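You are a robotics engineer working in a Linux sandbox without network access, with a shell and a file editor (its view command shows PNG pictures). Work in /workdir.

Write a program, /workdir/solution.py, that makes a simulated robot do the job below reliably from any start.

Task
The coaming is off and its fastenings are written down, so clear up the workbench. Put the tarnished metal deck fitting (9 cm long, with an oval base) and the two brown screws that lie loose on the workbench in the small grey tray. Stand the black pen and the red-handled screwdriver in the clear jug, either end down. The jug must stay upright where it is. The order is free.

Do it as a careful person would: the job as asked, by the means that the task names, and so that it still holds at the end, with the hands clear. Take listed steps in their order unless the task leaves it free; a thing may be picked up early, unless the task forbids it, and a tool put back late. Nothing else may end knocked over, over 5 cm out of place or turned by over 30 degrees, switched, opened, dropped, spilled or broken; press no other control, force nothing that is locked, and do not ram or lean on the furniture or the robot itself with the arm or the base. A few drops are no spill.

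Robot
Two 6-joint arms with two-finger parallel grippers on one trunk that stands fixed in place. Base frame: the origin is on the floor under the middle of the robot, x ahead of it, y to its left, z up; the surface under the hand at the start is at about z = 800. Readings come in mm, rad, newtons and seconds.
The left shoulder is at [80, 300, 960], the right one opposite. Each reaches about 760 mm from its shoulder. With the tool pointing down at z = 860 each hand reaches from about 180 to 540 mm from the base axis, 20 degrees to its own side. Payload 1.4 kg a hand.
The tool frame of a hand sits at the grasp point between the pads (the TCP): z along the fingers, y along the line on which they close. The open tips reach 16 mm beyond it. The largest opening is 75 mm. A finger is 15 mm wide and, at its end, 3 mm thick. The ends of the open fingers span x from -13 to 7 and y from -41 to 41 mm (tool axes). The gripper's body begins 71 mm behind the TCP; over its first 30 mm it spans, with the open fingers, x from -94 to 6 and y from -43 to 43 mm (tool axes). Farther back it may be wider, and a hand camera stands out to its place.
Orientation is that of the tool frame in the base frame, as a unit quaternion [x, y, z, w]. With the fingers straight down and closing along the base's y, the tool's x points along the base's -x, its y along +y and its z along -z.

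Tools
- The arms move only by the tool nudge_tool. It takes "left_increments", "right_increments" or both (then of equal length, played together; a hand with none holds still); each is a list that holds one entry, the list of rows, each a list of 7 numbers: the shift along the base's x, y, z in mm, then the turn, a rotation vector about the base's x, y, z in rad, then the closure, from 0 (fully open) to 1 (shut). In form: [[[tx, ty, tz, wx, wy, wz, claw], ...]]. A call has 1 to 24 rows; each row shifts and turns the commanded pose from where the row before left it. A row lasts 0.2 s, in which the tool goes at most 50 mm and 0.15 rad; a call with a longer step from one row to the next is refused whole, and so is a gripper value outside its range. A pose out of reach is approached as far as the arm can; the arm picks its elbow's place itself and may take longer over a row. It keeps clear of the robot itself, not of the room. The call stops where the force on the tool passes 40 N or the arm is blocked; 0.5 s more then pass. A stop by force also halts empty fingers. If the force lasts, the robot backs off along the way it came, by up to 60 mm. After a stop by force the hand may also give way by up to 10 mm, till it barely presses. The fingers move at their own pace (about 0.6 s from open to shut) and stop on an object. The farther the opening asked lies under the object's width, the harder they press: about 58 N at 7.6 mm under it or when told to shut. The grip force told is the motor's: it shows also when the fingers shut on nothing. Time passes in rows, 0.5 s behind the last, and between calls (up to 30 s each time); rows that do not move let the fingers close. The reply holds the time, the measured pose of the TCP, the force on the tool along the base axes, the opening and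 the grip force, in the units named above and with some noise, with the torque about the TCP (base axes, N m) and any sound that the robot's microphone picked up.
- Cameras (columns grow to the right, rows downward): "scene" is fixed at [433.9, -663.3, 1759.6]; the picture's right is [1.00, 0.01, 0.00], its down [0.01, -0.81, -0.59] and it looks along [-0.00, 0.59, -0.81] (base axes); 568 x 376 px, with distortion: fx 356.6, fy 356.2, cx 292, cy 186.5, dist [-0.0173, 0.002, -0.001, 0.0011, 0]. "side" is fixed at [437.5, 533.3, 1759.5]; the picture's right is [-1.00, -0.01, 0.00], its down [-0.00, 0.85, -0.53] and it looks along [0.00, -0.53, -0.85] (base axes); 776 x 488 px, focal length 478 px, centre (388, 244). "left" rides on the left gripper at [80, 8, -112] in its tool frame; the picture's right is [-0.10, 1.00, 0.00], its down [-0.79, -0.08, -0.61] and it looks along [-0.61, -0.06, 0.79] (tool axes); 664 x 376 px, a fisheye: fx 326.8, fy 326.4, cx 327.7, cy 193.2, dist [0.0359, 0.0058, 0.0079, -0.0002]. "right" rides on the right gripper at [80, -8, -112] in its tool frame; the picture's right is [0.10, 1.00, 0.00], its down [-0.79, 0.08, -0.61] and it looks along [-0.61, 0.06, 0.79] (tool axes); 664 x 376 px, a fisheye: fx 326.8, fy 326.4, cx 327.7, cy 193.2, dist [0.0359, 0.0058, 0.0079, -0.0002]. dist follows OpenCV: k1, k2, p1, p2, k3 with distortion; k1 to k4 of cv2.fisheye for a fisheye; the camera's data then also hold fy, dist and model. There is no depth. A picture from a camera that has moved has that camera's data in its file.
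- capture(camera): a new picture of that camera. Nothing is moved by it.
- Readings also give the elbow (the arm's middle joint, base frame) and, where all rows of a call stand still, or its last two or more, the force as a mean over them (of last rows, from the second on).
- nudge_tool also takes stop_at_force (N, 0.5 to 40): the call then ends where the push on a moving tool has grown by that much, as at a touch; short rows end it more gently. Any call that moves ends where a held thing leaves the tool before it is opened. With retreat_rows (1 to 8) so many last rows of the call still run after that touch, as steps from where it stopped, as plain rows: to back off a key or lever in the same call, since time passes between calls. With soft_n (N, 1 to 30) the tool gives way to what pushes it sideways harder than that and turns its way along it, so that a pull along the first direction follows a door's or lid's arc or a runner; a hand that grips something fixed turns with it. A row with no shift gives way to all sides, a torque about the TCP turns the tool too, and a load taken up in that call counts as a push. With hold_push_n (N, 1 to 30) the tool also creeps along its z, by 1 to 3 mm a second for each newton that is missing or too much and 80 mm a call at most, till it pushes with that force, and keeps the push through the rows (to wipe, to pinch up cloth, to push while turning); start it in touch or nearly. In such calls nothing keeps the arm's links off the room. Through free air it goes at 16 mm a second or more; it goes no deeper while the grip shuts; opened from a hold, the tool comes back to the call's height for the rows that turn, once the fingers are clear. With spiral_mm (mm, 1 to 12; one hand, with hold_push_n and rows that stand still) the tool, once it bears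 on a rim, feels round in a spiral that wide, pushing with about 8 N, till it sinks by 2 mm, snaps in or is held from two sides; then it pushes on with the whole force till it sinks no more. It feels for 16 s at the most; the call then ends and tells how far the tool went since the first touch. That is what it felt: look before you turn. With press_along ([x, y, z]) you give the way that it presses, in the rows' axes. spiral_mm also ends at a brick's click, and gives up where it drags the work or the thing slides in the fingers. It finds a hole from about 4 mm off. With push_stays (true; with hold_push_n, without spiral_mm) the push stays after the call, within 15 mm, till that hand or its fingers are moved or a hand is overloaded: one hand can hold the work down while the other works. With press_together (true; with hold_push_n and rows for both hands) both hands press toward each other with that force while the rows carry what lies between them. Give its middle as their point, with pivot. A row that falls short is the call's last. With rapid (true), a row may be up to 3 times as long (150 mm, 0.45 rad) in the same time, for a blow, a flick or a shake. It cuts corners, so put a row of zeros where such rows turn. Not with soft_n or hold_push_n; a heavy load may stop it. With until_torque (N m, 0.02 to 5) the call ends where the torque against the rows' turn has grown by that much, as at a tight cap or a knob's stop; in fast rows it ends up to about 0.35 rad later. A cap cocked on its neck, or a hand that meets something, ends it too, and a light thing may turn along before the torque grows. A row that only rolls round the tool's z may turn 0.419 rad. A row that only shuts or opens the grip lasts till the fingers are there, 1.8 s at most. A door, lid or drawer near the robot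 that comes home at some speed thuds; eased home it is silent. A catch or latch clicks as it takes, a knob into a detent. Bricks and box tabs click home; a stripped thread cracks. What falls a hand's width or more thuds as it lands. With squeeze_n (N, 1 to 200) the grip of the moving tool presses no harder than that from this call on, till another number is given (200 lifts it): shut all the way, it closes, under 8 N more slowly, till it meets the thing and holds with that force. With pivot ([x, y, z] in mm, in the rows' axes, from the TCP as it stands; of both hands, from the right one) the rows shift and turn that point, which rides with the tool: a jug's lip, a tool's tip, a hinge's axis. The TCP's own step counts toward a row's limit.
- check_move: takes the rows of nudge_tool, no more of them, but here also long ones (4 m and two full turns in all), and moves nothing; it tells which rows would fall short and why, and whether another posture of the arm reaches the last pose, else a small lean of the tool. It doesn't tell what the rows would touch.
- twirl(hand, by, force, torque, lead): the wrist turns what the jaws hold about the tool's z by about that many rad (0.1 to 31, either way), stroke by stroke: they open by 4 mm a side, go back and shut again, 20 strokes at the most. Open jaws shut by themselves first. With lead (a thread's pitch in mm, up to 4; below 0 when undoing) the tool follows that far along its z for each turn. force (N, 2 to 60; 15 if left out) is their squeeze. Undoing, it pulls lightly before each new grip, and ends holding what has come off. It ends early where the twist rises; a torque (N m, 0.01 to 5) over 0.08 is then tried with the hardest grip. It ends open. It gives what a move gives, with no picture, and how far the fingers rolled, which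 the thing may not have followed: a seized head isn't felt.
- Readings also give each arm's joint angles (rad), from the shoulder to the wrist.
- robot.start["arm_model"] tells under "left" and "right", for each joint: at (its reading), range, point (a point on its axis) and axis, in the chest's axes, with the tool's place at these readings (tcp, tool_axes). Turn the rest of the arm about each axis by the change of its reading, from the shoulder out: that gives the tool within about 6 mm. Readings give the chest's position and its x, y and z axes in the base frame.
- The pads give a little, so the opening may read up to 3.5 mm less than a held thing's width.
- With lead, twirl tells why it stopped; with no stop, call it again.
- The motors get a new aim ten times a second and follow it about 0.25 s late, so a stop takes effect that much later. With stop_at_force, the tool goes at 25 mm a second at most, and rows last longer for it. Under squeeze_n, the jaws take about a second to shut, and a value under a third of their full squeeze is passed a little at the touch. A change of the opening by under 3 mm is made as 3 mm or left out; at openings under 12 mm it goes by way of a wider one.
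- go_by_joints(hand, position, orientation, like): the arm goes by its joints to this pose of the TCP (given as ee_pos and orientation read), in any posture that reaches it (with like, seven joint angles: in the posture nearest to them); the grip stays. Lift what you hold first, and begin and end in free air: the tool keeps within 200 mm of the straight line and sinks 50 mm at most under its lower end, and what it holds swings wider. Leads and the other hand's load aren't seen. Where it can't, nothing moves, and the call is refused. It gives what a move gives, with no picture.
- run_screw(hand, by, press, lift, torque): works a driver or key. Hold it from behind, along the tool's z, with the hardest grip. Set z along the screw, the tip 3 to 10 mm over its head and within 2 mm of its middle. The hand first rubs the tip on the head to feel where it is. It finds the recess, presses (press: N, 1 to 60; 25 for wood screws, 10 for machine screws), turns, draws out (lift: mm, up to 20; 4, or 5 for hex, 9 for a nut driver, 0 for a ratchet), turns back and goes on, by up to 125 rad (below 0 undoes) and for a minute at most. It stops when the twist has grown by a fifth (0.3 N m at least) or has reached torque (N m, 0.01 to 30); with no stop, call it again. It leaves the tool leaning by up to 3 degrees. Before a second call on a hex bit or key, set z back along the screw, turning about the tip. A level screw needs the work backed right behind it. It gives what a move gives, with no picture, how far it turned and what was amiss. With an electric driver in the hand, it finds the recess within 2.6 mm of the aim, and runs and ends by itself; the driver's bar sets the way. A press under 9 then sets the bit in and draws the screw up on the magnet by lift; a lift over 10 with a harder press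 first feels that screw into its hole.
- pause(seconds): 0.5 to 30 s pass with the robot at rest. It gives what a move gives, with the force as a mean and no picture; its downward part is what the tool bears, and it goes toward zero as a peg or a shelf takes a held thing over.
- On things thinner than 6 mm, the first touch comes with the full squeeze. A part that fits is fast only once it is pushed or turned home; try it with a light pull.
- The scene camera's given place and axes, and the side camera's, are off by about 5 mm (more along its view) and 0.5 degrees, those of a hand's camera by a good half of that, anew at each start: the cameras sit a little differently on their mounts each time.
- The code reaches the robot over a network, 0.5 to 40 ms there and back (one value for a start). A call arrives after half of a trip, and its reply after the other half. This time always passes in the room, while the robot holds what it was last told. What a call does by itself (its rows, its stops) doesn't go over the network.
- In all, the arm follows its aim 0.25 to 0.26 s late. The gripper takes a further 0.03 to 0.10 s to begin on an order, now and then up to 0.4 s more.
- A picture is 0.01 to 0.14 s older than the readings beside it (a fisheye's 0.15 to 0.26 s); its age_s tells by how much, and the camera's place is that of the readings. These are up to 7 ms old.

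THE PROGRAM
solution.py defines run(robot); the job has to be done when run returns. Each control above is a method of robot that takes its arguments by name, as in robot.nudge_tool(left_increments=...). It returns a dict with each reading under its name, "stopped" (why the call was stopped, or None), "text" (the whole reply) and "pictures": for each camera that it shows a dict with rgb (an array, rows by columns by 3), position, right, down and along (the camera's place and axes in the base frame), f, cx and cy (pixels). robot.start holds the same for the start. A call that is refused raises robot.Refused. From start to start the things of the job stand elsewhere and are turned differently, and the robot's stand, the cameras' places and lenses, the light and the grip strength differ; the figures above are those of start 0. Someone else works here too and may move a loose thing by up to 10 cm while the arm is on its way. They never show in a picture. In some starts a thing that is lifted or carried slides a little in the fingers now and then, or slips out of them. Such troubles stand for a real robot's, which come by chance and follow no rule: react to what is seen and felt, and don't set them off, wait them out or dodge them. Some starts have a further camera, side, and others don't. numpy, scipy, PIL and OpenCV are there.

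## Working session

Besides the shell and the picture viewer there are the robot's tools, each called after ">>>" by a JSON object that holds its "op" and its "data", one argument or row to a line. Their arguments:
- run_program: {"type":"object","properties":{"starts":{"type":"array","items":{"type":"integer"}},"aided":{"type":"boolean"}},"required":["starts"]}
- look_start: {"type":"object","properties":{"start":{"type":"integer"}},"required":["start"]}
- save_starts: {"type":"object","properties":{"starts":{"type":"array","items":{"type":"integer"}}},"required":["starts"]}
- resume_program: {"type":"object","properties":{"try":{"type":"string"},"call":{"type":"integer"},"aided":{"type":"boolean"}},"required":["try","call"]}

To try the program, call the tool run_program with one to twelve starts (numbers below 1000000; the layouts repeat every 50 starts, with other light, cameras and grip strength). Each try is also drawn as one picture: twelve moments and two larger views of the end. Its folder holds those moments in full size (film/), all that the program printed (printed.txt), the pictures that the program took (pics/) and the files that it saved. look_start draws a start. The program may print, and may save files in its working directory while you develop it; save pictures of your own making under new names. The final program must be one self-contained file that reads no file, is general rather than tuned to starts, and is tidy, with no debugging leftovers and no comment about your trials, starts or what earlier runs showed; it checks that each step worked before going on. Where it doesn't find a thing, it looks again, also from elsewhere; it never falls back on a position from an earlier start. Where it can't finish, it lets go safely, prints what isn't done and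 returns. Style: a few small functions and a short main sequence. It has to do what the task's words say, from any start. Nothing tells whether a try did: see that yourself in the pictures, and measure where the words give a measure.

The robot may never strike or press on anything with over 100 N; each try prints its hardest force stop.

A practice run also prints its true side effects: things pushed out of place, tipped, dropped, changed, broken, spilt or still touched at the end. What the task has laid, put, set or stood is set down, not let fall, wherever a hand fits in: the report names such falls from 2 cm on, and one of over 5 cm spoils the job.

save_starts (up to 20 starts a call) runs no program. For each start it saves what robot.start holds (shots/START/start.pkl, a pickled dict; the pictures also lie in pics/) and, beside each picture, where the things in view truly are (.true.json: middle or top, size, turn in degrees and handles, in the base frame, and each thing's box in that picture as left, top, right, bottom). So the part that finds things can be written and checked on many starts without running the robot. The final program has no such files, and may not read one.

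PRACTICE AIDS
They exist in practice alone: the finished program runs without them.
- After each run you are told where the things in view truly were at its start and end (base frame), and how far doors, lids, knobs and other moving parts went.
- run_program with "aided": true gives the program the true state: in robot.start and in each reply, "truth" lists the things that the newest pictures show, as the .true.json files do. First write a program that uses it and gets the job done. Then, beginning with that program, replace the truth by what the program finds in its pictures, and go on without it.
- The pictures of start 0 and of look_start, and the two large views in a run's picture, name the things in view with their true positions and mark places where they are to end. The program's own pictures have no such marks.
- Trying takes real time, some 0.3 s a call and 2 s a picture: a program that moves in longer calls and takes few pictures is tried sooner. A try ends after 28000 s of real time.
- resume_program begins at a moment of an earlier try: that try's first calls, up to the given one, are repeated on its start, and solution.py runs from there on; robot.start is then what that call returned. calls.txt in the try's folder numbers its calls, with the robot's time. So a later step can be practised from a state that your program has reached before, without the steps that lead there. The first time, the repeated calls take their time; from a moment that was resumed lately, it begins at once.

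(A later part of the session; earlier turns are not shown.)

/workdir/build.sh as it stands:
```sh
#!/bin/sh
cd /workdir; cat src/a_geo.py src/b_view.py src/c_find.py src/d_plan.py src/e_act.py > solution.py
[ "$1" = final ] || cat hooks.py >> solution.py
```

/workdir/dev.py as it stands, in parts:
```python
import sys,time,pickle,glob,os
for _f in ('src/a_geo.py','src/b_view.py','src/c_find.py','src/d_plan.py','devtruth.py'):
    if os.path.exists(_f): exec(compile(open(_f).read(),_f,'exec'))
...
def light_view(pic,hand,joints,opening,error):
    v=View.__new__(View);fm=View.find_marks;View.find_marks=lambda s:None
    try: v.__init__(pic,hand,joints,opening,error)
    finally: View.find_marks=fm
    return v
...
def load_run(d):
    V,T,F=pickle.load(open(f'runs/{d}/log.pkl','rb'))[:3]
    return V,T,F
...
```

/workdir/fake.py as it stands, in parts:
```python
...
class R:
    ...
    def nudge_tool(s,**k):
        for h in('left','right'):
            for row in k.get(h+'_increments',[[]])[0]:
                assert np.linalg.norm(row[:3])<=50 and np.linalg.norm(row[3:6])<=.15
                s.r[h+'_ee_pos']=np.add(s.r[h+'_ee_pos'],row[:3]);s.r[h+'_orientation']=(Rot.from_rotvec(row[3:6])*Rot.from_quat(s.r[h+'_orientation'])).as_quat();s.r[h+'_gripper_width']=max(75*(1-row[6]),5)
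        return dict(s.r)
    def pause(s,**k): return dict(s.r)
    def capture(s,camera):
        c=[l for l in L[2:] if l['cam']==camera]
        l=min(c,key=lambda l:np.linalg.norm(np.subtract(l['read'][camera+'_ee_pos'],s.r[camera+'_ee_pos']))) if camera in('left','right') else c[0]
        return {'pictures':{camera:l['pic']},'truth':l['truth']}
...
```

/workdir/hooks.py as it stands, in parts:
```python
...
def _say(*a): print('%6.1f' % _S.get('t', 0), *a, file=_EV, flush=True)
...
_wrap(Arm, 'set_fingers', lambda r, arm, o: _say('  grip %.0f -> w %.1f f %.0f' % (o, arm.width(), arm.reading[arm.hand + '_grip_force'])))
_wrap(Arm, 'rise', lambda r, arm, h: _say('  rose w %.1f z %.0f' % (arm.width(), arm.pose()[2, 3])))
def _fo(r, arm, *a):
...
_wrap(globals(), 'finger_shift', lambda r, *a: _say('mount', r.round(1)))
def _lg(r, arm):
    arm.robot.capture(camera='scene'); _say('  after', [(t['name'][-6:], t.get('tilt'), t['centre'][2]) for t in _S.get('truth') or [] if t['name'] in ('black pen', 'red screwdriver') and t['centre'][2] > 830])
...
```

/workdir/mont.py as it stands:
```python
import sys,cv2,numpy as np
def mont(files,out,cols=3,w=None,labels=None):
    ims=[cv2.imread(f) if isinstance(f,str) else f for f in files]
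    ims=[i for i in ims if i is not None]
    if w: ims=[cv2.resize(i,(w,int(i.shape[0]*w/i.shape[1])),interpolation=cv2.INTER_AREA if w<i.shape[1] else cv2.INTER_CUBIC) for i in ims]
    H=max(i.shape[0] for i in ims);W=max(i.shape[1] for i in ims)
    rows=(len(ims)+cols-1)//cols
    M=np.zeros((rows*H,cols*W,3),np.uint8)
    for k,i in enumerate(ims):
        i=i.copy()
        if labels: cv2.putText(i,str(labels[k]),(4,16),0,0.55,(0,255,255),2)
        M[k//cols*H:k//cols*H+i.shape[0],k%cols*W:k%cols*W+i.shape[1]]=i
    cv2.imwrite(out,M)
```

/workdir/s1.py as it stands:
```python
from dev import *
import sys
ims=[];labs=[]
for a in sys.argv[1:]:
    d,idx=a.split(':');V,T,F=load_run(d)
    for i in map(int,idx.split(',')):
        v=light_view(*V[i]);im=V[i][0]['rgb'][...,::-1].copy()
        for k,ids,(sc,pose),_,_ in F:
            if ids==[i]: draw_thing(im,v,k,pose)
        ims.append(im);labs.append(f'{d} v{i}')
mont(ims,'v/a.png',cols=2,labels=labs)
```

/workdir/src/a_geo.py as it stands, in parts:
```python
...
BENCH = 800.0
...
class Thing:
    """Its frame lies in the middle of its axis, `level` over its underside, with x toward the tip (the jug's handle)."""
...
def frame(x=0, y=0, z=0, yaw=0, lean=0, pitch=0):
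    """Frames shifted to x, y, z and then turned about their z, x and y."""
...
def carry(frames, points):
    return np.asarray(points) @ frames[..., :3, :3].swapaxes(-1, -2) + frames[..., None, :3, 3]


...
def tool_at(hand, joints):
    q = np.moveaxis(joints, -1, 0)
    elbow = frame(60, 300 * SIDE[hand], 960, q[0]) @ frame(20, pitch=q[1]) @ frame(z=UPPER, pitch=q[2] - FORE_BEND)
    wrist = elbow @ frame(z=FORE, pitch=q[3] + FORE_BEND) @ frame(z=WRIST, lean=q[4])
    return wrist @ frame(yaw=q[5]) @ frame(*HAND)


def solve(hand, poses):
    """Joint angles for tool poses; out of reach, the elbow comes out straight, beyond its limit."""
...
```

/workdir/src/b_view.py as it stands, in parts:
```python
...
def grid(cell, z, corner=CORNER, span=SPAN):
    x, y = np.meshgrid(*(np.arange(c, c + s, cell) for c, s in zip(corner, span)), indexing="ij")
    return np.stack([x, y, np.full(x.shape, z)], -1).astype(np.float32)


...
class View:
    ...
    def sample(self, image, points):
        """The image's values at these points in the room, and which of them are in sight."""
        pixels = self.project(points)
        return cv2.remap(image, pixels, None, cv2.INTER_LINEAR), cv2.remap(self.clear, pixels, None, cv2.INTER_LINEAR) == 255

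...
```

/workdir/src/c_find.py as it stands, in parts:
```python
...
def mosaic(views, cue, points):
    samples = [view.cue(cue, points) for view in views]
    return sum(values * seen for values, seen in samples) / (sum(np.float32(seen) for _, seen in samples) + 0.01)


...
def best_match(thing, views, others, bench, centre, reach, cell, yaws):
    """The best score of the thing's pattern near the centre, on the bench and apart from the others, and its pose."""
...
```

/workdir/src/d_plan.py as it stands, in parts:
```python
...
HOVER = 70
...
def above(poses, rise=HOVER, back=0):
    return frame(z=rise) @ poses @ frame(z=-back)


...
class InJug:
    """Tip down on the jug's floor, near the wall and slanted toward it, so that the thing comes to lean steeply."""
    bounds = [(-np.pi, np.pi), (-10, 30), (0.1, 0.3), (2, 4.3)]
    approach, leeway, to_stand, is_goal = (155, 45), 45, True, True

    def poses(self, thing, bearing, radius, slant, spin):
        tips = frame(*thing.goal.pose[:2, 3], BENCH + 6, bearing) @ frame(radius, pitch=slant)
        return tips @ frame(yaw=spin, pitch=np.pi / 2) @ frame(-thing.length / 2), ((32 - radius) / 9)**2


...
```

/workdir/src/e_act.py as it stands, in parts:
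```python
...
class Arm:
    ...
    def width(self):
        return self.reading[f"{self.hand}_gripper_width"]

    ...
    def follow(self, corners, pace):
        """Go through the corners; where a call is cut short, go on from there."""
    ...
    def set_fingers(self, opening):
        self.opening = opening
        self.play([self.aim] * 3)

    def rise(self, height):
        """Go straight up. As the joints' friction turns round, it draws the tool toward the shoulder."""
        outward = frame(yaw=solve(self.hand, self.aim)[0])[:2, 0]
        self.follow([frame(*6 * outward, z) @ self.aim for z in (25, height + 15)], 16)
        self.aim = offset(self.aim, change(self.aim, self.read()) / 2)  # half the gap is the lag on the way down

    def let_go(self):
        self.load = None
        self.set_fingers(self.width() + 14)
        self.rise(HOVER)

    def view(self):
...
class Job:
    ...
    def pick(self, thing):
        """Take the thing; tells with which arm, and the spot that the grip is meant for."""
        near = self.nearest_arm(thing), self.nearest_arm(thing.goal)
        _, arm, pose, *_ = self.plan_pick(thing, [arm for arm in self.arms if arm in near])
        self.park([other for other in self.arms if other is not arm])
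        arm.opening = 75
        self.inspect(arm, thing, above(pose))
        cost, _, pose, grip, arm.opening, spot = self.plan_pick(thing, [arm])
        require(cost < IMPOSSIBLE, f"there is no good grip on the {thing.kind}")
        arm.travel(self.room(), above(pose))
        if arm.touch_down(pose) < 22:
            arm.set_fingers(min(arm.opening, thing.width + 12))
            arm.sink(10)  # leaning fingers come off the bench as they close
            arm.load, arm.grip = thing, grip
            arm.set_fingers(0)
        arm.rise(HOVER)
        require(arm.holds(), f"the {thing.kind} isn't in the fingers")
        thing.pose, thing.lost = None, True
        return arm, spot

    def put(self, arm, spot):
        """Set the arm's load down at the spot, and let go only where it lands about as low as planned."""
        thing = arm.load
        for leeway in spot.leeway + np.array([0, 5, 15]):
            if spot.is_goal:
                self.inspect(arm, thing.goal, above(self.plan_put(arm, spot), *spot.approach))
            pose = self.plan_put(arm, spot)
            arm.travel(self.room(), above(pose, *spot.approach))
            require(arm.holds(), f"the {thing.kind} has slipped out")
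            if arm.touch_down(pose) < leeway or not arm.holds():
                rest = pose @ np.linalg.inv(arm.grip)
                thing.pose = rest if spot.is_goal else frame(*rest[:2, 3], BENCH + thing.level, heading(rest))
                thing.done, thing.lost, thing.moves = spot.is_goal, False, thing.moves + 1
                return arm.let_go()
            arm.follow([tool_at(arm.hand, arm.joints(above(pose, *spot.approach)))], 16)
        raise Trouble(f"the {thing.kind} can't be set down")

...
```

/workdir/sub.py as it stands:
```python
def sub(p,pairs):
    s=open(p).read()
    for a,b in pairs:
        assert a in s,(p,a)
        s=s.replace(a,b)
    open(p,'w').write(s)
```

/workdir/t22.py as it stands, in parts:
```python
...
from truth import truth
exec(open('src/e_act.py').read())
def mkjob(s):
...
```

```bash
cd /workdir && grep -nE " 3(2[4-9]|3[0-4])\.[0-9]" runs/015_start16/calls.txt | cut -c1-160 | head -20; grep -E "^3(2[4-9]|3[0-4])\." runs/015_start16/moves.txt; head -c 600 runs/015_start16/calls.txt
```

```text
175:175 324.1 s nudge_tool
176:176 324.1 s capture
177:177 326.7 s nudge_tool
178:178 327.8 s nudge_tool
179:179 329.4 s nudge_tool
180:180 330.9 s nudge_tool
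181:181 331.0 s capture
182:182 332.3 s nudge_tool
183:183 334.1 s nudge_tool
184:184 334.1 s capture
324.1 nudge_tool [('right_increments', 12)] ('r', [571.0, -109.0, 1112.0], [-5.0, 0.0, -2.0], 12.7)
326.7 nudge_tool [('right_increments', 10)] ('r', [600.0, -84.0, 983.0], [2.0, 0.0, 3.0], 12.7)
327.8 nudge_tool [('right_increments', 3)] ('r', [599.0, -82.0, 954.0], [1.0, -1.0, 4.0], 12.7)
329.4 nudge_tool [('right_increments', 5)] ('r', [598.0, -82.0, 939.0], [-4.0, -1.0, 2.0], 12.7)
330.9 nudge_tool [('right_increments', 5)] ('r', [600.0, -81.0, 936.0], [-0.0, -1.0, 2.0], 12.7)
332.3 nudge_tool [('right_increments', 3)] ('r', [599.0, -82.0, 934.0], [-1.0, -0.0, 3.0], 26.7)
334.1 nudge_tool [('right_increments', 6)] ('r', [604.0, -80.0, 995.0], [-2.0, -0.0, -3.0], 26.7)
1 3.5 s nudge_tool
2 5.6 s nudge_tool
3 7.4 s nudge_tool
4 9.2 s nudge_tool
5 12.1 s nudge_tool
6 13.2 s pause
7 13.2 s capture
8 16.2 s nudge_tool
9 17.3 s pause
10 17.3 s capture
11 19.5 s nudge_tool
12 20.5 s pause
13 20.6 s capture
14 22.9 s nudge_tool
15 23.9 s pause
16 24.0 s capture
17 26.2 s nudge_tool
18 27.3 s pause
19 27.3 s capture
20 30.8 s nudge_tool
21 31.9 s pause
22 31.9 s capture
23 35.0 s nudge_tool
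24 36.0 s pause
25 36.0 s capture
26 38.2 s nudge_tool
27 39.2 s pause
28 39.3 s capture
29 41.6 s nudge_tool
30 42.7 s pause
31 42.7 s capture
32 44.9 s nudge_tool
33 46.0 s pau
```

```bash
cd /workdir && cat > solution.py <<'E'
import numpy as np
def run(robot):
    def show(tag):
        T=robot.capture(camera='scene')['truth']
        print(tag,[(t['centre'],t['tilt'],t['yaw'],t.get('foot_top_z')) for t in T if t['name'] in('black pen',)])
    show('held');c=1-26.7/75
    robot.nudge_tool(right_increments=[[[0]*6+[c]]*3]);show('open')
    robot.pause(seconds=2);show('wait')
    for i in range(3):
        r=robot.nudge_tool(right_increments=[[[2,1,12,0,0,0,c]]]);show('up %s'%r['right_ee_pos'])
E
```

```text
(no output)
```

>>> {"op": "resume_program", "data": {
  "try": "015_start16",
  "call": 181,
  "aided": true
}}

```text
start 16: the program ran to its end; ended at 337 s after 11 calls; force stops 0; side effects: none; picture: runs/016_start16/film.png
truly, at the start (base frame, mm): red screwdriver middle [372.0, -141.0, 813.0], turned 160.0 degrees; measuring jug middle [595.0, -100.0, 872.0], turned 0.0 degrees; black pen middle [621.0, -257.0, 806.0], turned -137.0 degrees; old bronze screw middle [415.0, 7.0, 805.0], turned -67.0 degrees; screw tray middle [445.0, 238.0, 816.0], turned -95.0 degrees; old bronze screw middle [300.0, 162.0, 805.0], turned -42.0 degrees; fairlead middle [556.0, 150.0, 820.0], turned -73.0 degrees; spare pack release button middle [523.0, -440.0, 825.0], slid to -0.0 (shut 0.0, open 4.0); wooden wedge middle [620.0, 290.0, 809.0], turned -180.0 degrees; wooden wedge middle [620.0, 336.0, 809.0], turned -180.0 degrees; wooden wedge middle [620.0, 382.0, 809.0], turned -180.0 degrees; battery pack middle [580.0, -440.0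, 822.0], turned 180.0 degrees; aft toe rail middle [738.0, 243.0, 819.0], turned 90.0 degrees; forward toe rail middle [738.0, -402.0, 819.0], turned 90.0 degrees; battery charger middle [610.0, -585.0, 824.0], turned 90.0 degrees; sanding block middle [805.0, 260.0, 815.0], turned 92.0 degrees
truly, at the end (base frame, mm): red screwdriver middle [372.0, -141.0, 813.0], turned 160.0 degrees; measuring jug middle [595.0, -100.0, 872.0], turned 0.0 degrees; black pen middle [576.0, -79.0, 858.0], turned 173.0 degrees; old bronze screw middle [454.0, 273.0, 808.0], turned 74.0 degrees; screw tray middle [447.0, 239.0, 816.0], turned -95.0 degrees; old bronze screw middle [432.0, 282.0, 807.0], turned -126.0 degrees; fairlead middle [439.0, 248.0, 826.0], turned -94.0 degrees; long screwdriver middle [795.0, -31.0, 813.0], turned -92.0 degrees; forward toe rail middle [738.0, -402.0, 819.0], turned 90.0 degrees; wooden wedge middle [620.0, 382.0, 809.0], turned -180.0 degrees; aft toe rail middle [738.0, 243.0, 819.0], turned 90.0 degrees; battery pack middle [580.0, -440.0, 822.0], turned 180.0 degrees; wooden wedge middle [620.0, 336.0, 809.0], turned -180.0 degrees; rubber mallet middle [845.0, -440.0, 825.0], turned 93.0 degrees; spare pack release button middle [523.0, -440.0, 825.0], slid to -0.0 (shut 0.0, open 4.0); wooden wedge middle [620.0, 290.0, 809.0], turned -180.0 degrees
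truly, parts that move: spare pack release button slides from 0 (shut) to 4 (open) mm: -0 at the start, -0 to -0 on the way, -0 at the end
held [([608.0, -79.0, 870.0], 86, 62.0, [803.0, 936.0])]
open [([607.0, -71.0, 869.0], 82, 84.0, [802.0, 935.0])]
wait [([607.0, -71.0, 869.0], 82, 85.0, [802.0, 935.0])]
up [598.0, -82.0, 934.4] [([606.0, -71.0, 869.0], 81, 88.0, [802.0, 935.0])]
up [600.1, -81.0, 943.5] [([607.0, -71.0, 869.0], 81, 83.0, [803.0, 935.0])]
up [602.9, -80.1, 954.9] [([576.0, -76.0, 860.0], 108, 167.0, [799.0, 921.0])]
```

```bash
cd /workdir && ./build.sh; for s in 20 16; do echo == $s; grep -B12 -A8 "TROUBLE" runs/015_start$s/events.txt | cut -c1-150; done; python3 ev.py 015_start{11,15,17,21,20,16} | cut -c1-130
```

```text
== 20
 109.9   landed screw true-est [-1. -9.  3.] z 809.0 tilt 50
 111.3   grip 18 -> w 17.5 f 0
 113.0   rose w 17.5 z 882
 113.0   after []
 113.0 plan_pick screw left (518,161,816|h53 t0 l-2) open 44 InTray [6.0, 14.2]
 123.8 find screw v16 0.75 (519,163|52) off(-4,-1,-0) z805 reg 0.5deg 2.1mm
 123.8 plan_pick screw left (518,162,817|h47 t5 l-1) open 50 InTray [6.1, 14.2]
 134.7   touch high 0.8 miss [ 3.6 -0.5] [-0.1 -1.3  0.1] Fz 4.6 w 50.0
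 136.1   grip 22 -> w 22.0 f 1
 137.6   resink z 815.9
 138.9   grip 0 -> w 0.0 f 44
 140.7   rose w 0.0 z 891
 140.7 TROUBLE pick the screw isn't in the fingers
 140.7 plan_pick screw left (518,163,816|h48 t2 l-2) open 47 InTray [6.0, 14.2]
 146.6    MOVED old bronze screw [471. 119. 805.] by 69
 146.6 find screw v17 0.09 (476,129|-180) off(5,10,-47) z805 reg 0.1deg 0.8mm
 150.7 find screw v18 0.68 (466,118|46) off(-5,-1,-1) z805 reg 0.3deg 3.4mm
 154.3 find screw v19 0.75 (466,118|49) off(-5,-1,2) z805 reg 0.5deg 0.6mm
 154.3 plan_pick screw left (465,117,817|h51 t5 l-1) open 43 InTray [5.9, 14.2]
 165.6   touch high 0.0 miss [ 1.3 -1.5] [-0.5 -0.2 -0. ] Fz 5.3 w 43.0
 167.1   grip 22 -> w 22.4 f 2
== 16
 114.1   grip 18 -> w 17.8 f 0
 115.8   rose w 17.8 z 888
 115.8    MOVED old bronze screw [445. 278. 808.] by 8
 115.8   after []
 115.8 plan_pick screw left (414,9,817|h-63 t25 l-2) open 49 InTray [6.8, 14.3]
 122.4 find screw v16 0.77 (416,5|115) off(1,-2,2) z805 reg 0.3deg 2.5mm
 122.4 plan_pick screw left (415,7,817|h-64 t8 l2) open 45 InTray [6.3, 14.3]
 133.7   touch high 1.5 miss [ 0.3 -1.1] [-0.2  0.2  0.4] Fz 5.8 w 45.6
 135.3   grip 22 -> w 21.6 f 0
 136.8   resink z 817.8
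 138.2   grip 0 -> w 0.0 f 40
 139.9   rose w 0.0 z 882
 139.9 TROUBLE pick the screw isn't in the fingers
 139.9 plan_pick screw left (414,11,817|h-70 t25 l-2) open 49 InTray [7.1, 14.3]
 146.2    MOVED old bronze screw [492. -47. 805.] by 94
 146.2 find screw v17 0.05 (428,-15|89) off(-64,32,-33) z805 reg 0.4deg 1.2mm
 150.1 find screw v18 0.72 (493,-50|120) off(1,-3,-2) z805 reg 0.7deg 2.4mm
 154.6 find screw v19 0.80 (493,-49|120) off(1,-2,-2) z805 reg 0.5deg 0.7mm
 154.6 plan_pick screw left (486,-43,816|h-41 t42 l1) open 49 InTray [13.4, 19.9]
 167.5   touch high -1.0 miss [ 2.3 -0.1] [-0.1 -0.3  0.3] Fz 5.8 w 48.9
 168.9   grip 22 -> w 21.9 f 0
== 015_start11
 101.8   held v15 screw w 3.6 true centre in planned frame [ 5. -6.  9.]
 120.7 find screw v16 0.75 (425,42|172) off(6,3,1) z805 reg 0.3deg 1.6mm
 144.3 plan_put InTray (452,311,819|h-83 t7 l0) 6.1 clear 18
 152.2   touch high 7.2 miss [-0.4 -0.4] [0.1 0.2 0.2] Fz 4.8 w 3.6
 161.0 plan_pick fitting left (648,227,818|h-46 t41 l5) open 74 OnBench [19.7, 19.7]
 172.5   touch high -7.9 miss [ 0.5 -0.5] [-0.5  0.3 -0.3] Fz 5.4 w 75.0
 178.4   LAG [-10.   4. -51.] [1. 5. 0.]
 178.4 plan_put OnBench (423,437,818|h50 t40 l5) 14.2 clear 24
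 190.7   touch high -9.9 miss [4.  3.4] [ 0.9 -1.3  0.9] Fz 2.9 w 27.2
 362.7 plan_put InJug (628,8,931|h-45 t65 l0) 6.6 clear 8
 375.3   touch high 3.9 miss [5.1 1. ] [-0.4 -2.   1.2] Fz 2.4 w 25.3
 418.8 end cpu 127
== 015_start15
 396.3 end cpu 119
== 015_start17
 104.8 plan_put InTray (509,276,820|h0 t28 l0) 2.9 clear 16
 114.7   touch high -6.5 miss [3.4 0. ] [ 0.  -0.9  0. ] Fz 5.6 w 3.6
 117.6    MOVED screw tray [479. 274. 816.] by 6
 146.8   held v17 screw w 3.8 true centre in planned frame [-5.  1.  9.]
 146.8 plan_put InTray (512,259,821|h97 t-4 l-11) 6.2 clear 16
 163.5   touch high -1.5 miss [ 5.8 -0. ] [-0.9 -1.2  0.3] Fz 5.6 w 3.8
 192.2   LAG [-15.   5. -51.] [ 2.  5. -0.]
 196.2   held v19 fitting w 11.6 true centre in planned frame [-2. 14.  6.]
 196.2 find tray v19 0.62 (534,273|0) off(55,-1,1) z816 reg 0.4deg 0.8mm
 202.3   held v21 fitting w 11.6 true centre in planned frame [ 4.  9. 19.]
 202.3 plan_put InTray (456,271,828|h-15 t38 l1) 9.0 clear 10
 214.9   touch high -0.5 miss [15.9 -0.4] [-0.3 -4.1 -0.1] Fz 3.2 w 11.6
 256.1   held v23 pen w 12.7 true centre in planned frame [ 2.  9. -2.]
 256.1 plan_put InJug (601,-32,931|h35 t60 l-0) 1.9 clear 14
 267.8   touch high 12.6 miss [4.  2.8] [ 0.9 -1.4 -0. ] Fz 3.3 w 12.7
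 271.0   LAG [ -4.  -1. -33.] [-1.  3.  0.]
 301.0 plan_put InJug (603,-60,932|h-22 t65 l0) 6.5 clear 8
 312.7   touch high 9.6 miss [1.9 3. ] [ 0.7 -1.3  0. ] Fz 3.2 w 25.8
 356.9 end cpu 119
== 015_start21
 113.9    MOVED screw tray [590. 275. 816.] by 5
 178.2   LAG [-10.   7. -33.] [2. 3. 0.]
 182.9 plan_put InTray (576,287,820|h-20 t17 l2) 9.1 clear 8
 193.2   touch high 6.5 miss [ 5.7 -0.5] [-0.1 -1.5  0.1] Fz 4.4 w 29.9
 269.1   held v22 pen w 12.8 true centre in planned frame [-1. 10. -3.]
 269.1 plan_put InJug (656,-57,931|h23 t61 l0) 1.7 clear 14
 280.5   touch high 6.3 miss [4. 0.] [ 0.3 -1.5  0.5] Fz 2.7 w 12.8
 312.2 find jug v24 0.78 (627,-64|-11) off(-3,6,0) z872 reg 0.6deg 4.0mm
 312.2 plan_put InJug (647,-50,932|h34 t63 l0) 9.1 clear 10
 323.4   touch high 7.3 miss [3.3 2.7] [ 0.3 -1.2 -0.2] Fz 2.5 w 25.6
 366.0 end cpu 114
== 015_start20
 100.4   held v15 screw w 3.5 true centre in planned frame [-10.   2.  -4.]
 140.7 TROUBLE pick the screw isn't in the fingers
 146.6 find screw v17 0.09 (476,129|-180) off(5,10,-47) z805 reg 0.1deg 0.8mm
 308.2 plan_put InJug (645,-10,932|h-32 t62 l0) 2.1 clear 13
 319.5   touch high 8.4 miss [ 5.1 -0.6] [-1.  -0.8 -0.1] Fz 3.3 w 12.6
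 398.3 plan_put InJug (651,1,931|h-15 t64 l0) 9.9 clear 9
 409.8   touch high 12.6 miss [ 2.6 -3.1] [-0.7 -1.3  0.1] Fz 2.9 w 25.2
 409.8    MOVED measuring jug [624.  14. 873.] by 5
 450.5 find tray v29 0.57 (472,362|92) off(-3,0,-1) z816 
 450.5 end cpu 129
== 015_start16
 139.9 TROUBLE pick the screw isn't in the fingers
 146.2 find screw v17 0.05 (428,-15|89) off(-64,32,-33) z805 reg 0.4deg 1.2mm
 418.4 end cpu 127
```

```bash
cd /workdir && awk '$1>165 && $1<222' runs/015_start17/events.txt | cut -c1-150; awk '$1>176 && $1<222' runs/015_start17/moves.txt | cut -c1-150; awk '$1>165 && $1<195' runs/015_start11/moves.txt | cut -c1-150;  python3 s1.py 015_start17:18,19,20,21
```

```text
 166.6   rose w 17.9 z 878
 166.6   after []
 166.6 plan_pick fitting left (634,95,819|h20 t43 l-10) open 74 InTray [23.0, 26.0]
 173.6 find fitting v18 1.31 (652,103|37) off(1,-1,-6) z820 reg 0.7deg 3.1mm
 173.6 plan_pick fitting left (635,96,819|h18 t42 l-10) open 73 InTray [20.2, 24.5]
 185.5   touch high -4.8 miss [1.  0.4] [ 0.7 -0.4  0.3] Fz 4.6 w 75.0
 186.9   grip 47 -> w 46.9 f 0
 188.4   resink z 812.1
 190.4   grip 0 -> w 11.6 f 52
 192.2   LAG [-15.   5. -51.] [ 2.  5. -0.]
 192.2   rose w 11.6 z 847
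 192.2 plan_put InTray (467,273,826|h17 t38 l-12) 9.4 clear 9
 196.2    MOVED fairlead [428. 179. 948.] by 268
 196.2   held v19 fitting w 11.6 true centre in planned frame [-2. 14.  6.]
 196.2 find tray v19 0.62 (534,273|0) off(55,-1,1) z816 reg 0.4deg 0.8mm
 199.3    MOVED fairlead [467. 179. 969.] by 44
 199.3   held v20 fitting w 11.6 true centre in planned frame [ 3.  8. 19.]
 199.3 find tray v20 0.86 (482,272|0) off(3,-2,1) z816 reg 0.4deg 5.8mm
 202.3    MOVED fairlead [439. 175. 973.] by 28
 202.3   held v21 fitting w 11.6 true centre in planned frame [ 4.  9. 19.]
 202.3 find tray v21 0.79 (483,272|0) off(4,-2,1) z816 reg 0.3deg 4.8mm
 202.3 plan_put InTray (456,271,828|h-15 t38 l1) 9.0 clear 10
 214.9   touch high -0.5 miss [15.9 -0.4] [-0.3 -4.1 -0.1] Fz 3.2 w 11.6
 214.9    MOVED old bronze screw [526. 259. 810.] by 12
 214.9    MOVED fairlead [498. 272. 838.] by 160
 214.9   landed fitting true-est [ 7.  5. 26.] z 838.0 tilt 3
 216.3   grip 26 -> w 25.6 f 0
 218.0   rose w 25.6 z 893
 218.0    MOVED old bronze screw [523. 287. 808.] by 11
 218.0    MOVED old bronze screw [531. 255. 807.] by 7
 218.0    MOVED fairlead [497. 264. 828.] by 13
 218.0   after []
 218.0 plan_pick pen right (478,-303,817|h-124 t-24 l-2) open 52 InJug [8.1, 16.2]
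178.8 nudge_tool [('left_increments', 7)] ('l', [634.0, 102.0, 894.0], [-2.0, 1.0, 2.0], 75.0)
179.8 nudge_tool [('left_increments', 2)] ('l', [634.0, 102.0, 869.0], [-3.0, 1.0, 1.0], 75.0)
180.9 nudge_tool [('left_increments', 3)] ('l', [634.0, 101.0, 840.0], [-4.0, 2.0, 1.0], 75.0)
182.4 nudge_tool [('left_increments', 5)] ('l', [634.0, 100.0, 825.0], [1.0, 0.0, 2.0], 75.0)
184.0 nudge_tool [('left_increments', 5)] ('l', [635.0, 100.0, 813.0], [-6.0, 2.0, 2.0], 75.0)
185.5 nudge_tool [('left_increments', 5)] ('l', [635.0, 100.0, 813.0], [0.0, 0.0, 5.0], 75.0)
186.9 nudge_tool [('left_increments', 3)] ('l', [636.0, 100.0, 811.0], [0.0, -2.0, 4.0], 46.9)
188.4 nudge_tool [('left_increments', 5)] ('l', [636.0, 100.0, 811.0], [-1.0, -0.0, 6.0], 46.9)
190.4 nudge_tool [('left_increments', 3)] ('l', [644.0, 96.0, 814.0], [-0.0, 1.0, 4.0], 11.6)
192.2 nudge_tool [('left_increments', 6)] ('l', [627.0, 103.0, 845.0], [-4.0, 2.0, -4.0], 11.6)
195.1 nudge_tool [('left_increments', 8)] ('l', [426.0, 170.0, 974.0], [2.0, -0.0, -3.0], 11.6)
196.2 pause []
198.3 nudge_tool [('left_increments', 2)] ('l', [443.0, 177.0, 972.0], [-4.0, -0.0, -1.0], 11.6)
199.3 pause []
201.3 nudge_tool [('left_increments', 2)] ('l', [416.0, 170.0, 976.0], [4.0, 0.0, 0.0], 11.6)
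202.3 pause []
206.8 nudge_tool [('left_increments', 7)] ('l', [454.0, 269.0, 894.0], [3.0, -0.0, 1.0], 11.6)
207.8 nudge_tool [('left_increments', 2)] ('l', [452.0, 270.0, 872.0], [2.0, -1.0, 1.0], 11.6)
208.7 nudge_tool [('left_increments', 2)] ('l', [453.0, 274.0, 846.0], [3.0, -1.0, 1.0], 11.6)
210.2 nudge_tool [('left_increments', 5)] ('l', [455.0, 273.0, 833.0], [-1.0, -1.0, 1.0], 11.6)
211.8 nudge_tool [('left_increments', 5)] ('l', [461.0, 273.0, 830.0], [0.0, 0.0, 1.0], 11.6)
213.3 nudge_tool [('left_increments', 5)] ('l', [467.0, 273.0, 826.0], [1.0, -1.0, 2.0], 11.6)
214.9 nudge_tool [('left_increments', 5)] ('l', [469.0, 273.0, 825.0], [-2.0, -0.0, 3.0], 11.6)
216.3 nudge_tool [('left_increments', 3)] ('l', [467.0, 273.0, 821.0], [1.0, 0.0, 1.0], 25.6)
218.0 nudge_tool [('left_increments', 6)] ('l', [463.0, 275.0, 890.0], [-3.0, -1.0, -3.0], 25.6)
165.9 nudge_tool [('left_increments', 5)] ('l', [646.0, 227.0, 891.0], [-8.0, 0.0, -0.0], 75.0)
166.8 nudge_tool [('left_increments', 2)] ('l', [648.0, 226.0, 870.0], [0.0, -1.0, 2.0], 75.0)
167.9 nudge_tool [('left_increments', 3)] ('l', [646.0, 227.0, 834.0], [1.0, -0.0, 3.0], 75.0)
169.5 nudge_tool [('left_increments', 5)] ('l', [647.0, 227.0, 821.0], [2.0, -1.0, 2.0], 75.0)
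171.0 nudge_tool [('left_increments', 5)] ('l', [647.0, 227.0, 808.0], [-1.0, -0.0, 3.0], 75.0)
172.5 nudge_tool [('left_increments', 5)] ('l', [647.0, 226.0, 808.0], [-0.0, 1.0, 5.0], 75.0)
173.8 nudge_tool [('left_increments', 3)] ('l', [644.0, 223.0, 806.0], [-2.0, 1.0, 5.0], 47.1)
175.3 nudge_tool [('left_increments', 5)] ('l', [644.0, 223.0, 806.0], [-1.0, 1.0, 6.0], 47.1)
176.7 nudge_tool [('left_increments', 3)] ('l', [647.0, 223.0, 806.0], [-6.0, 0.0, 5.0], 27.2)
178.4 nudge_tool [('left_increments', 6)] ('l', [641.0, 227.0, 841.0], [7.0, -1.0, -3.0], 27.2)
184.1 nudge_tool [('left_increments', 18)] ('l', [421.0, 435.0, 884.0], [7.0, 0.0, 0.0], 27.2)
185.0 nudge_tool [('left_increments', 2)] ('l', [421.0, 435.0, 868.0], [0.0, -1.0, 0.0], 27.2)
186.1 nudge_tool [('left_increments', 3)] ('l', [419.0, 438.0, 838.0], [1.0, -1.0, 1.0], 27.2)
187.7 nudge_tool [('left_increments', 5)] ('l', [418.0, 439.0, 824.0], [0.0, -1.0, 1.0], 27.2)
189.2 nudge_tool [('left_increments', 5)] ('l', [419.0, 439.0, 810.0], [-2.0, 0.0, 0.0], 27.2)
190.7 nudge_tool [('left_increments', 5)] ('l', [424.0, 440.0, 808.0], [0.0, -1.0, 3.0], 27.2)
192.0 nudge_tool [('left_increments', 3)] ('l', [421.0, 443.0, 809.0], [-3.0, -1.0, 6.0], 40.9)
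193.8 nudge_tool [('left_increments', 6)] ('l', [428.0, 443.0, 882.0], [-0.0, 1.0, -3.0], 41.0)
```

View /workdir/v/a.png

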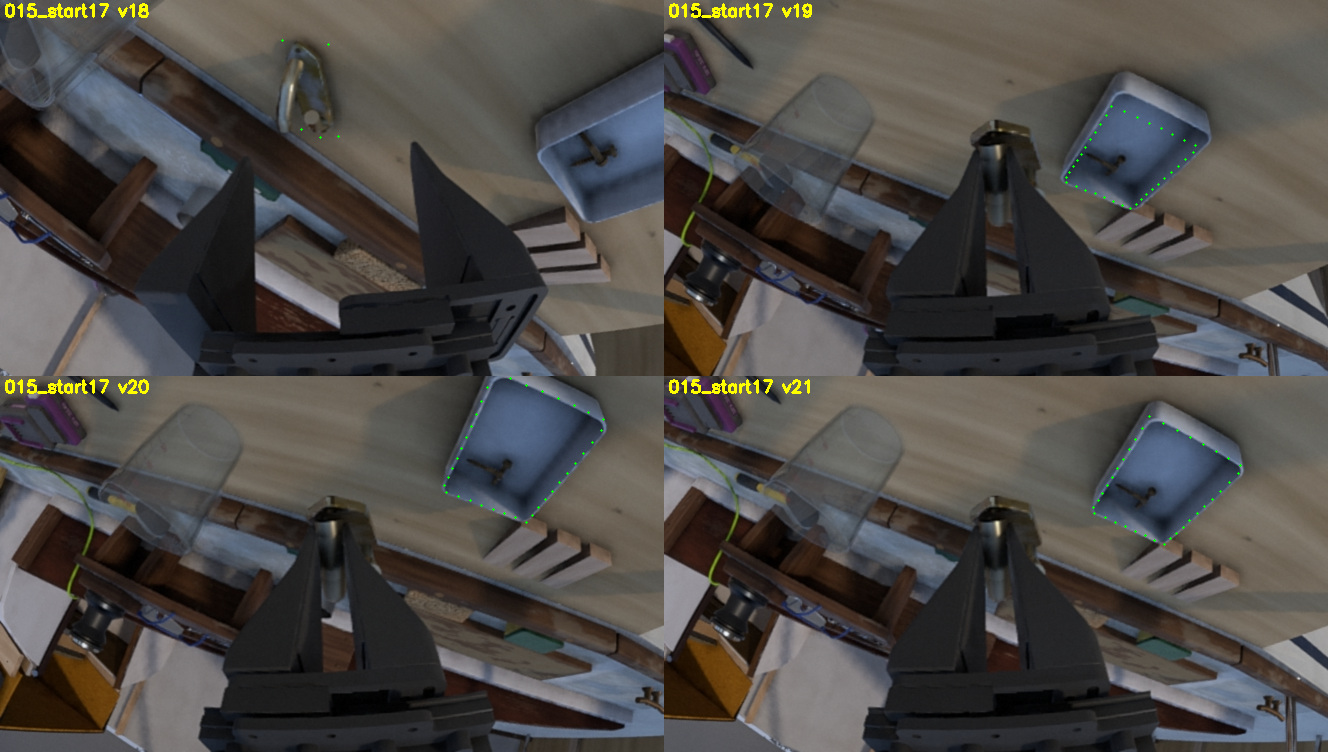

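```bash
cd /workdir && export OMP_NUM_THREADS=1 OPENBLAS_NUM_THREADS=1
python3 - <<'E'
from sub import sub
sub('src/e_act.py',[('''    def rise(self, height):
        """Go straight up. As the joints' friction turns round, it draws the tool toward the shoulder."""
        outward = frame(yaw=solve(self.hand, self.aim)[0])[:2, 0]
        self.follow([frame(*6 * outward, z) @ self.aim for z in (25, height + 15)], 16)
''','''    def rise(self, height=HOVER, back=0):
        """Go up, and at once back along the fingers. Against the joints' friction, straight up takes an outward aim."""
        start = self.aim if back else frame(*frame(yaw=solve(self.hand, self.aim)[0])[:2, 0] * 6) @ self.aim
        self.follow([above(start, 25, back), above(start, height + 15, back)], 16)
'''),
('''    def let_go(self):
        self.load = None
        self.set_fingers(self.width() + 14)
        self.rise(HOVER)
''','''    def let_go(self, back=0):
        self.load = None
        self.set_fingers(self.width() + 14)
        self.rise(HOVER, back)
'''),
("return arm.let_go()","return arm.let_go(*spot.approach[1:])"),
("        arm.rise(HOVER)\n        require","        arm.rise()\n        require"),
])
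sub('hooks.py',[("lambda r, arm, h: _say('  rose","lambda r, arm, *h: _say('  rose"),("def _lg(r, arm):","def _lg(r, arm, *a):")])
sub('src/d_plan.py',[("(155, 45), 45,","(155, 45), 35,")])
E
cat > t37.py <<'E'
from dev import *
V,T,F=load_run('015_start17');v=light_view(*V[19])
for k,ids,(sc,pose),oth,a in F:
    if ids==[19]: print(k,sc,pose[:2,3],[(o,p[:2,3].round()) for o,p in oth],a);A=a;O=oth
th=Thing('tray',130,90,0)
print(best_match(th,[v],[],A[0],(480,273),6,1,np.linspace(-.1,.1,5)))
ims=[np.uint8(255*mosaic([v],'blue',grid(1,BENCH+l,(350,150),(300,250)))) for l in (2,31)]
cv2.imwrite('v/a.png',cv2.resize(np.hstack(ims),None,fx=2,fy=2))
E
python3 t37.py
```

```text
tray 0.6244525 [534. 273.] [('jug', array([579., -52.])), ('pen', array([ 517., -258.])), ('screwdriver', array([ 367., -174.]))] ([(np.float64(278.0), -600), (np.float64(704.0), 600)], array([484., 274.]), 125)
(np.float32(0.3844481), array([[  1.,   0.,   0., 485.],
       [  0.,   1.,   0., 274.],
       [  0.,   0.,   1., 800.],
       [  0.,   0.,   0.,   1.]]))
```

```bash
cd /workdir && export OMP_NUM_THREADS=1 OPENBLAS_NUM_THREADS=1; cat >> t37.py <<'E'
ims=[]
for i in (19,20):
    v=light_view(*V[i]);print(v.error,v.wood)
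    for l in (2,31):
        c,seen=v.sample(v.picture['rgb'],grid(1,BENCH+l,(350,150),(300,250)));b=np.uint8(255*mosaic([v],'blue',grid(1,BENCH+l,(350,150),(300,250))))
        P=carry(frame(480,274),np.array([(65,45,0),(65,-45,0),(-65,-45,0),(-65,45,0)]))[:,:2]-(350,150)
        for im in (c[...,::-1].copy(),np.dstack([b]*3)):
            cv2.polylines(im,[np.int32(P[:,::-1])],True,(0,255,0));ims.append(im)
cv2.imwrite('v/a.png',np.vstack([np.hstack(ims[:4]),np.hstack(ims[4:])]))
E
python3 t37.py | tail -2
```

```text
[-0.03 -0.1  -0.05  1.51 -4.5   0.68] [4.7  4.63 4.54]
[-0.02 -0.1  -0.05 -0.94 -2.92  6.16] [4.62 4.61 4.53]
```

View /workdir/v/a.png

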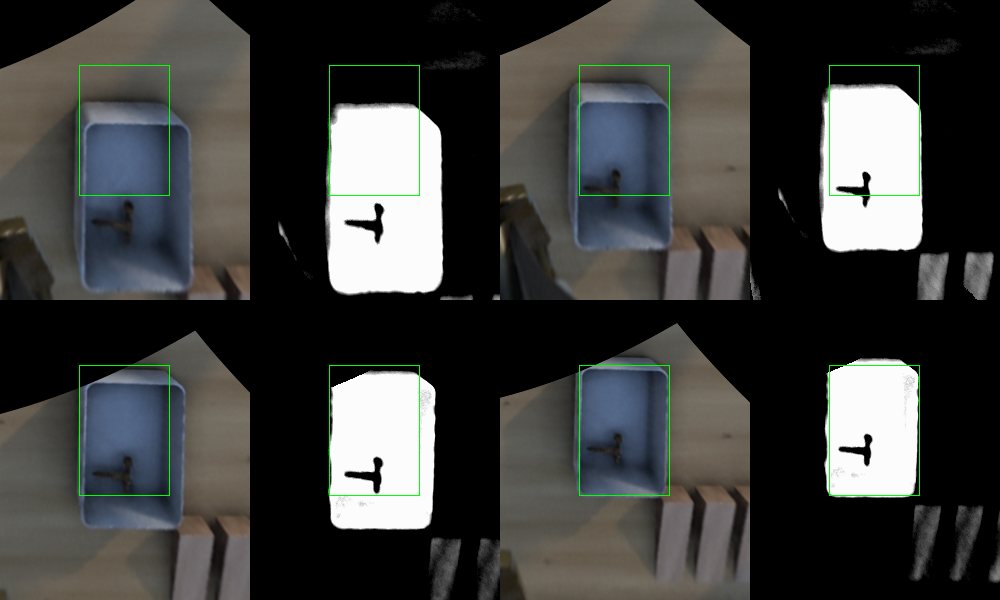

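```bash
cd /workdir && export OMP_NUM_THREADS=1 OPENBLAS_NUM_THREADS=1; cat > t38.py <<'E'
from dev import *
V,T,F=load_run('015_start17')
for i in (18,19,20,21):
    p,h,q,w,e=V[i];P=tool_at(h,q);print(i,T[i][0],P[:3,3],'cam in tool',carry(np.linalg.inv(P),[p['position']])[0],p.get('age_s'),q,e,[t['centre'] for t in T[i][1] if t['name']=='fairlead'])
E
python3 t38.py; grep -E " (19[2-9])\.[0-9] s" runs/015_start17/calls.txt; ls runs/015_start17/pics | head -40 | tr '\n' ' '
```

```text
18 173.6 [586.1 129.4 904.8] cam in tool [  79.99    7.23 -114.02] 0.227 [-0.24  0.93  0.8   1.02  0.01 -0.99] [-0.02 -0.09 -0.04 -0.39 -3.35  2.73] [[651.0, 104.0, 820.0]]
19 196.2 [415.2 172.8 966.1] cam in tool [  79.75    7.   -114.26] 0.223 [-0.22  0.17  1.73  0.84  0.13 -0.62] [-0.03 -0.1  -0.05  1.51 -4.5   0.68] [[428.0, 179.0, 948.0]]
20 199.3 [443.1 176.8 972.5] cam in tool [  79.92    7.15 -114.12] 0.217 [-0.18  0.23  1.65  0.81  0.2  -0.47] [-0.02 -0.1  -0.05 -0.94 -2.92  6.16] [[467.0, 179.0, 969.0]]
21 202.3 [416.3 169.7 976.1] cam in tool [  80.06    7.17 -113.93] 0.228 [-0.22  0.13  1.76  0.8   0.14 -0.61] [-0.02 -0.1  -0.05 -0.31 -1.92  6.54] [[439.0, 175.0, 973.0]]
102 192.2 s nudge_tool
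103 195.1 s nudge_tool
104 196.2 s pause
105 196.2 s capture
106 198.3 s nudge_tool
107 199.3 s pause
108 199.3 s capture
000_left.json 000_left.png 000_right.json 000_right.png 000_scene.json 000_scene.png 000_side.json 000_side.png 009_left.json 009_left.png 013_left.json 013_left.png 016_left.json 016_left.png 020_left.json 020_left.png 023_left.json 023_left.png 027_right.json 027_right.png 031_right.json 031_right.png 034_right.json 034_right.png 038_right.json 038_right.png 041_right.json 041_right.png 042_scene.json 042_scene.png 043_side.json 043_side.png 047_left.json 047_left.png 065_left.json 065_left.png 073_scene.json 073_scene.png 076_scene.json 076_scene.png 
```

```bash
cd /workdir && cat > solution.py <<'E'
import numpy as np
def run(robot):
    def show(tag):
        r=robot.capture(camera='scene');T=r['truth']
        print(tag,r.get('time_s'),r.get('left_ee_pos'),r.get('left_joint angles'),[(t['centre'],t['tilt'],t['yaw']) for t in T if t['name']=='fairlead'])
    print(robot.start['left_ee_pos'],robot.start['text'][:300])
    show('now')
    for i in range(6):
        r=robot.pause(seconds=0.5);print(r['time_s'],r['left_ee_pos'],r['left_joint angles']);show('wait')
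E
```

```text
(no output)
```

>>> {"op": "resume_program", "data": {
  "try": "015_start17",
  "call": 103,
  "aided": true
}}

```text
start 17: the program ran to its end; ended at 202 s after 13 calls; force stops 0; side effects: fairlead is still touched; picture: runs/017_start17/film.png
truly, at the start (base frame, mm): red screwdriver middle [365.0, -174.0, 813.0], turned 164.0 degrees; measuring jug middle [595.0, -50.0, 872.0], turned 0.0 degrees; black pen middle [518.0, -257.0, 806.0], turned -133.0 degrees; old bronze screw middle [543.0, 111.0, 805.0], turned 119.0 degrees; screw tray middle [476.0, 279.0, 816.0], turned 0.0 degrees; old bronze screw middle [300.0, 116.0, 805.0], turned -30.0 degrees; fairlead middle [651.0, 104.0, 820.0], turned 43.0 degrees; spare pack release button middle [523.0, -390.0, 825.0], slid to -0.0 (shut 0.0, open 4.0); battery pack middle [580.0, -390.0, 822.0], turned 180.0 degrees; wooden wedge middle [620.0, 340.0, 809.0], turned -180.0 degrees; wooden wedge middle [620.0, 386.0, 809.0], turned -180.0 degrees; wooden wedge middle [620.0, 432.0, 809.0], turned -180.0 degrees; battery charger middle [610.0, -535.0, 824.0], turned 90.0 degrees; aft toe rail middle [738.0, 293.0, 819.0], turned 90.0 degrees; forward toe rail middle [738.0, -352.0, 819.0], turned 90.0 degrees; sanding block middle [805.0, 310.0, 815.0], turned 92.0 degrees
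truly, at the end (base frame, mm): red screwdriver middle [365.0, -174.0, 813.0], turned 164.0 degrees; measuring jug middle [595.0, -50.0, 872.0], turned 0.0 degrees; black pen middle [518.0, -257.0, 806.0], turned -133.0 degrees; old bronze screw middle [519.0, 277.0, 808.0], turned -180.0 degrees; screw tray middle [479.0, 274.0, 816.0], turned -1.0 degrees; old bronze screw middle [515.0, 260.0, 812.0], turned 98.0 degrees; fairlead middle [439.0, 177.0, 964.0], turned 15.0 degrees; spare pack release button middle [523.0, -390.0, 825.0], slid to -0.0 (shut 0.0, open 4.0); wooden wedge middle [620.0, 340.0, 809.0], turned -180.0 degrees; wooden wedge middle [620.0, 386.0, 809.0], turned -180.0 degrees; battery pack middle [580.0, -390.0, 822.0], turned 180.0 degrees; wooden wedge middle [620.0, 432.0, 809.0], turned -180.0 degrees; battery charger middle [610.0, -535.0, 824.0], turned 90.0 degrees; aft toe rail middle [738.0, 293.0, 819.0], turned 90.0 degrees; battery charger plug middle [595.0, -698.0, 875.0], turned -180.0 degrees; long screwdriver middle [795.0, 19.0, 813.0], turned -92.0 degrees
truly, parts that move: spare pack release button slides from 0 (shut) to 4 (open) mm: -0 at the start, -0 to -0 on the way, -0 at the end
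[425.7, 170.3, 973.8] time_s: 195.1
left_ee_pos: [425.7, 170.3, 973.8]
left_orientation: [-0.177, 0.958, -0.146, 0.174]
left_ft_force: [1.3, -0.7, -1.9]
left_wrist_torque: [0.02, -0.04, 0.07]
left_gripper_width: 11.6
left_grip_force: 51.9
left_joint angles: [0.222, 0.173, 0.0, 1.709, 0.819, 1.443, 0.616]
left_elbow: [124
now None None None [([408.0, 184.0, 920.0], 32, 17.0)]
196.2 [415.0, 172.6, 965.9] [0.222, 0.173, 0.0, 1.728, 0.845, 1.443, 0.616]
wait None None None [([429.0, 179.0, 950.0], 30, 16.0)]
197.3 [417.2, 172.5, 968.5] [0.222, 0.173, 0.0, 1.719, 0.845, 1.443, 0.616]
wait None None None [([439.0, 176.0, 963.0], 29, 15.0)]
198.4 [417.3, 172.5, 968.7] [0.222, 0.173, 0.0, 1.719, 0.845, 1.443, 0.616]
wait None None None [([439.0, 176.0, 963.0], 29, 15.0)]
199.5 [417.4, 172.5, 968.8] [0.222, 0.173, 0.0, 1.719, 0.845, 1.443, 0.616]
wait None None None [([439.0, 177.0, 963.0], 29, 15.0)]
200.6 [417.5, 172.5, 969.0] [0.222, 0.173, 0.0, 1.719, 0.845, 1.443, 0.616]
wait None None None [([439.0, 177.0, 964.0], 29, 15.0)]
201.7 [417.5, 172.3, 969.3] [0.22, 0.173, 0.0, 1.717, 0.845, 1.443, 0.616]
wait None None None [([439.0, 177.0, 964.0], 29, 15.0)]
```

```bash
cd /workdir && cat > solution.py <<'E'
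import numpy as np
def run(robot):
    def show(tag,r):
        T=robot.capture(camera='scene')['truth'];c=[t['centre'] for t in T if t['name']=='fairlead']
        print(tag,r['time_s'],r['left_ee_pos'],r['left_ft_force'],(np.subtract(c[0],r['left_ee_pos'])).round() if c else None)
    show('wait',robot.pause(seconds=3))
    for n in (6,6,12):
        for s in (1,-1):
            show('move %d %d'%(n,s),robot.nudge_tool(left_increments=[[[s*180/n,-s*30/n,-s*60/n,0,0,0,1]]*n]))
            show('wait',robot.pause(seconds=0.5));show('wait',robot.pause(seconds=2))
E
sed -n 100,104p runs/015_start17/calls.txt; ls runs/015_start17
```

```text
100 188.4 s nudge_tool
101 190.4 s nudge_tool
102 192.2 s nudge_tool
103 195.1 s nudge_tool
104 196.2 s pause
calls.txt
events.txt
film
film.png
log.pkl
moves.txt
pics
printed.txt
solution.py
```

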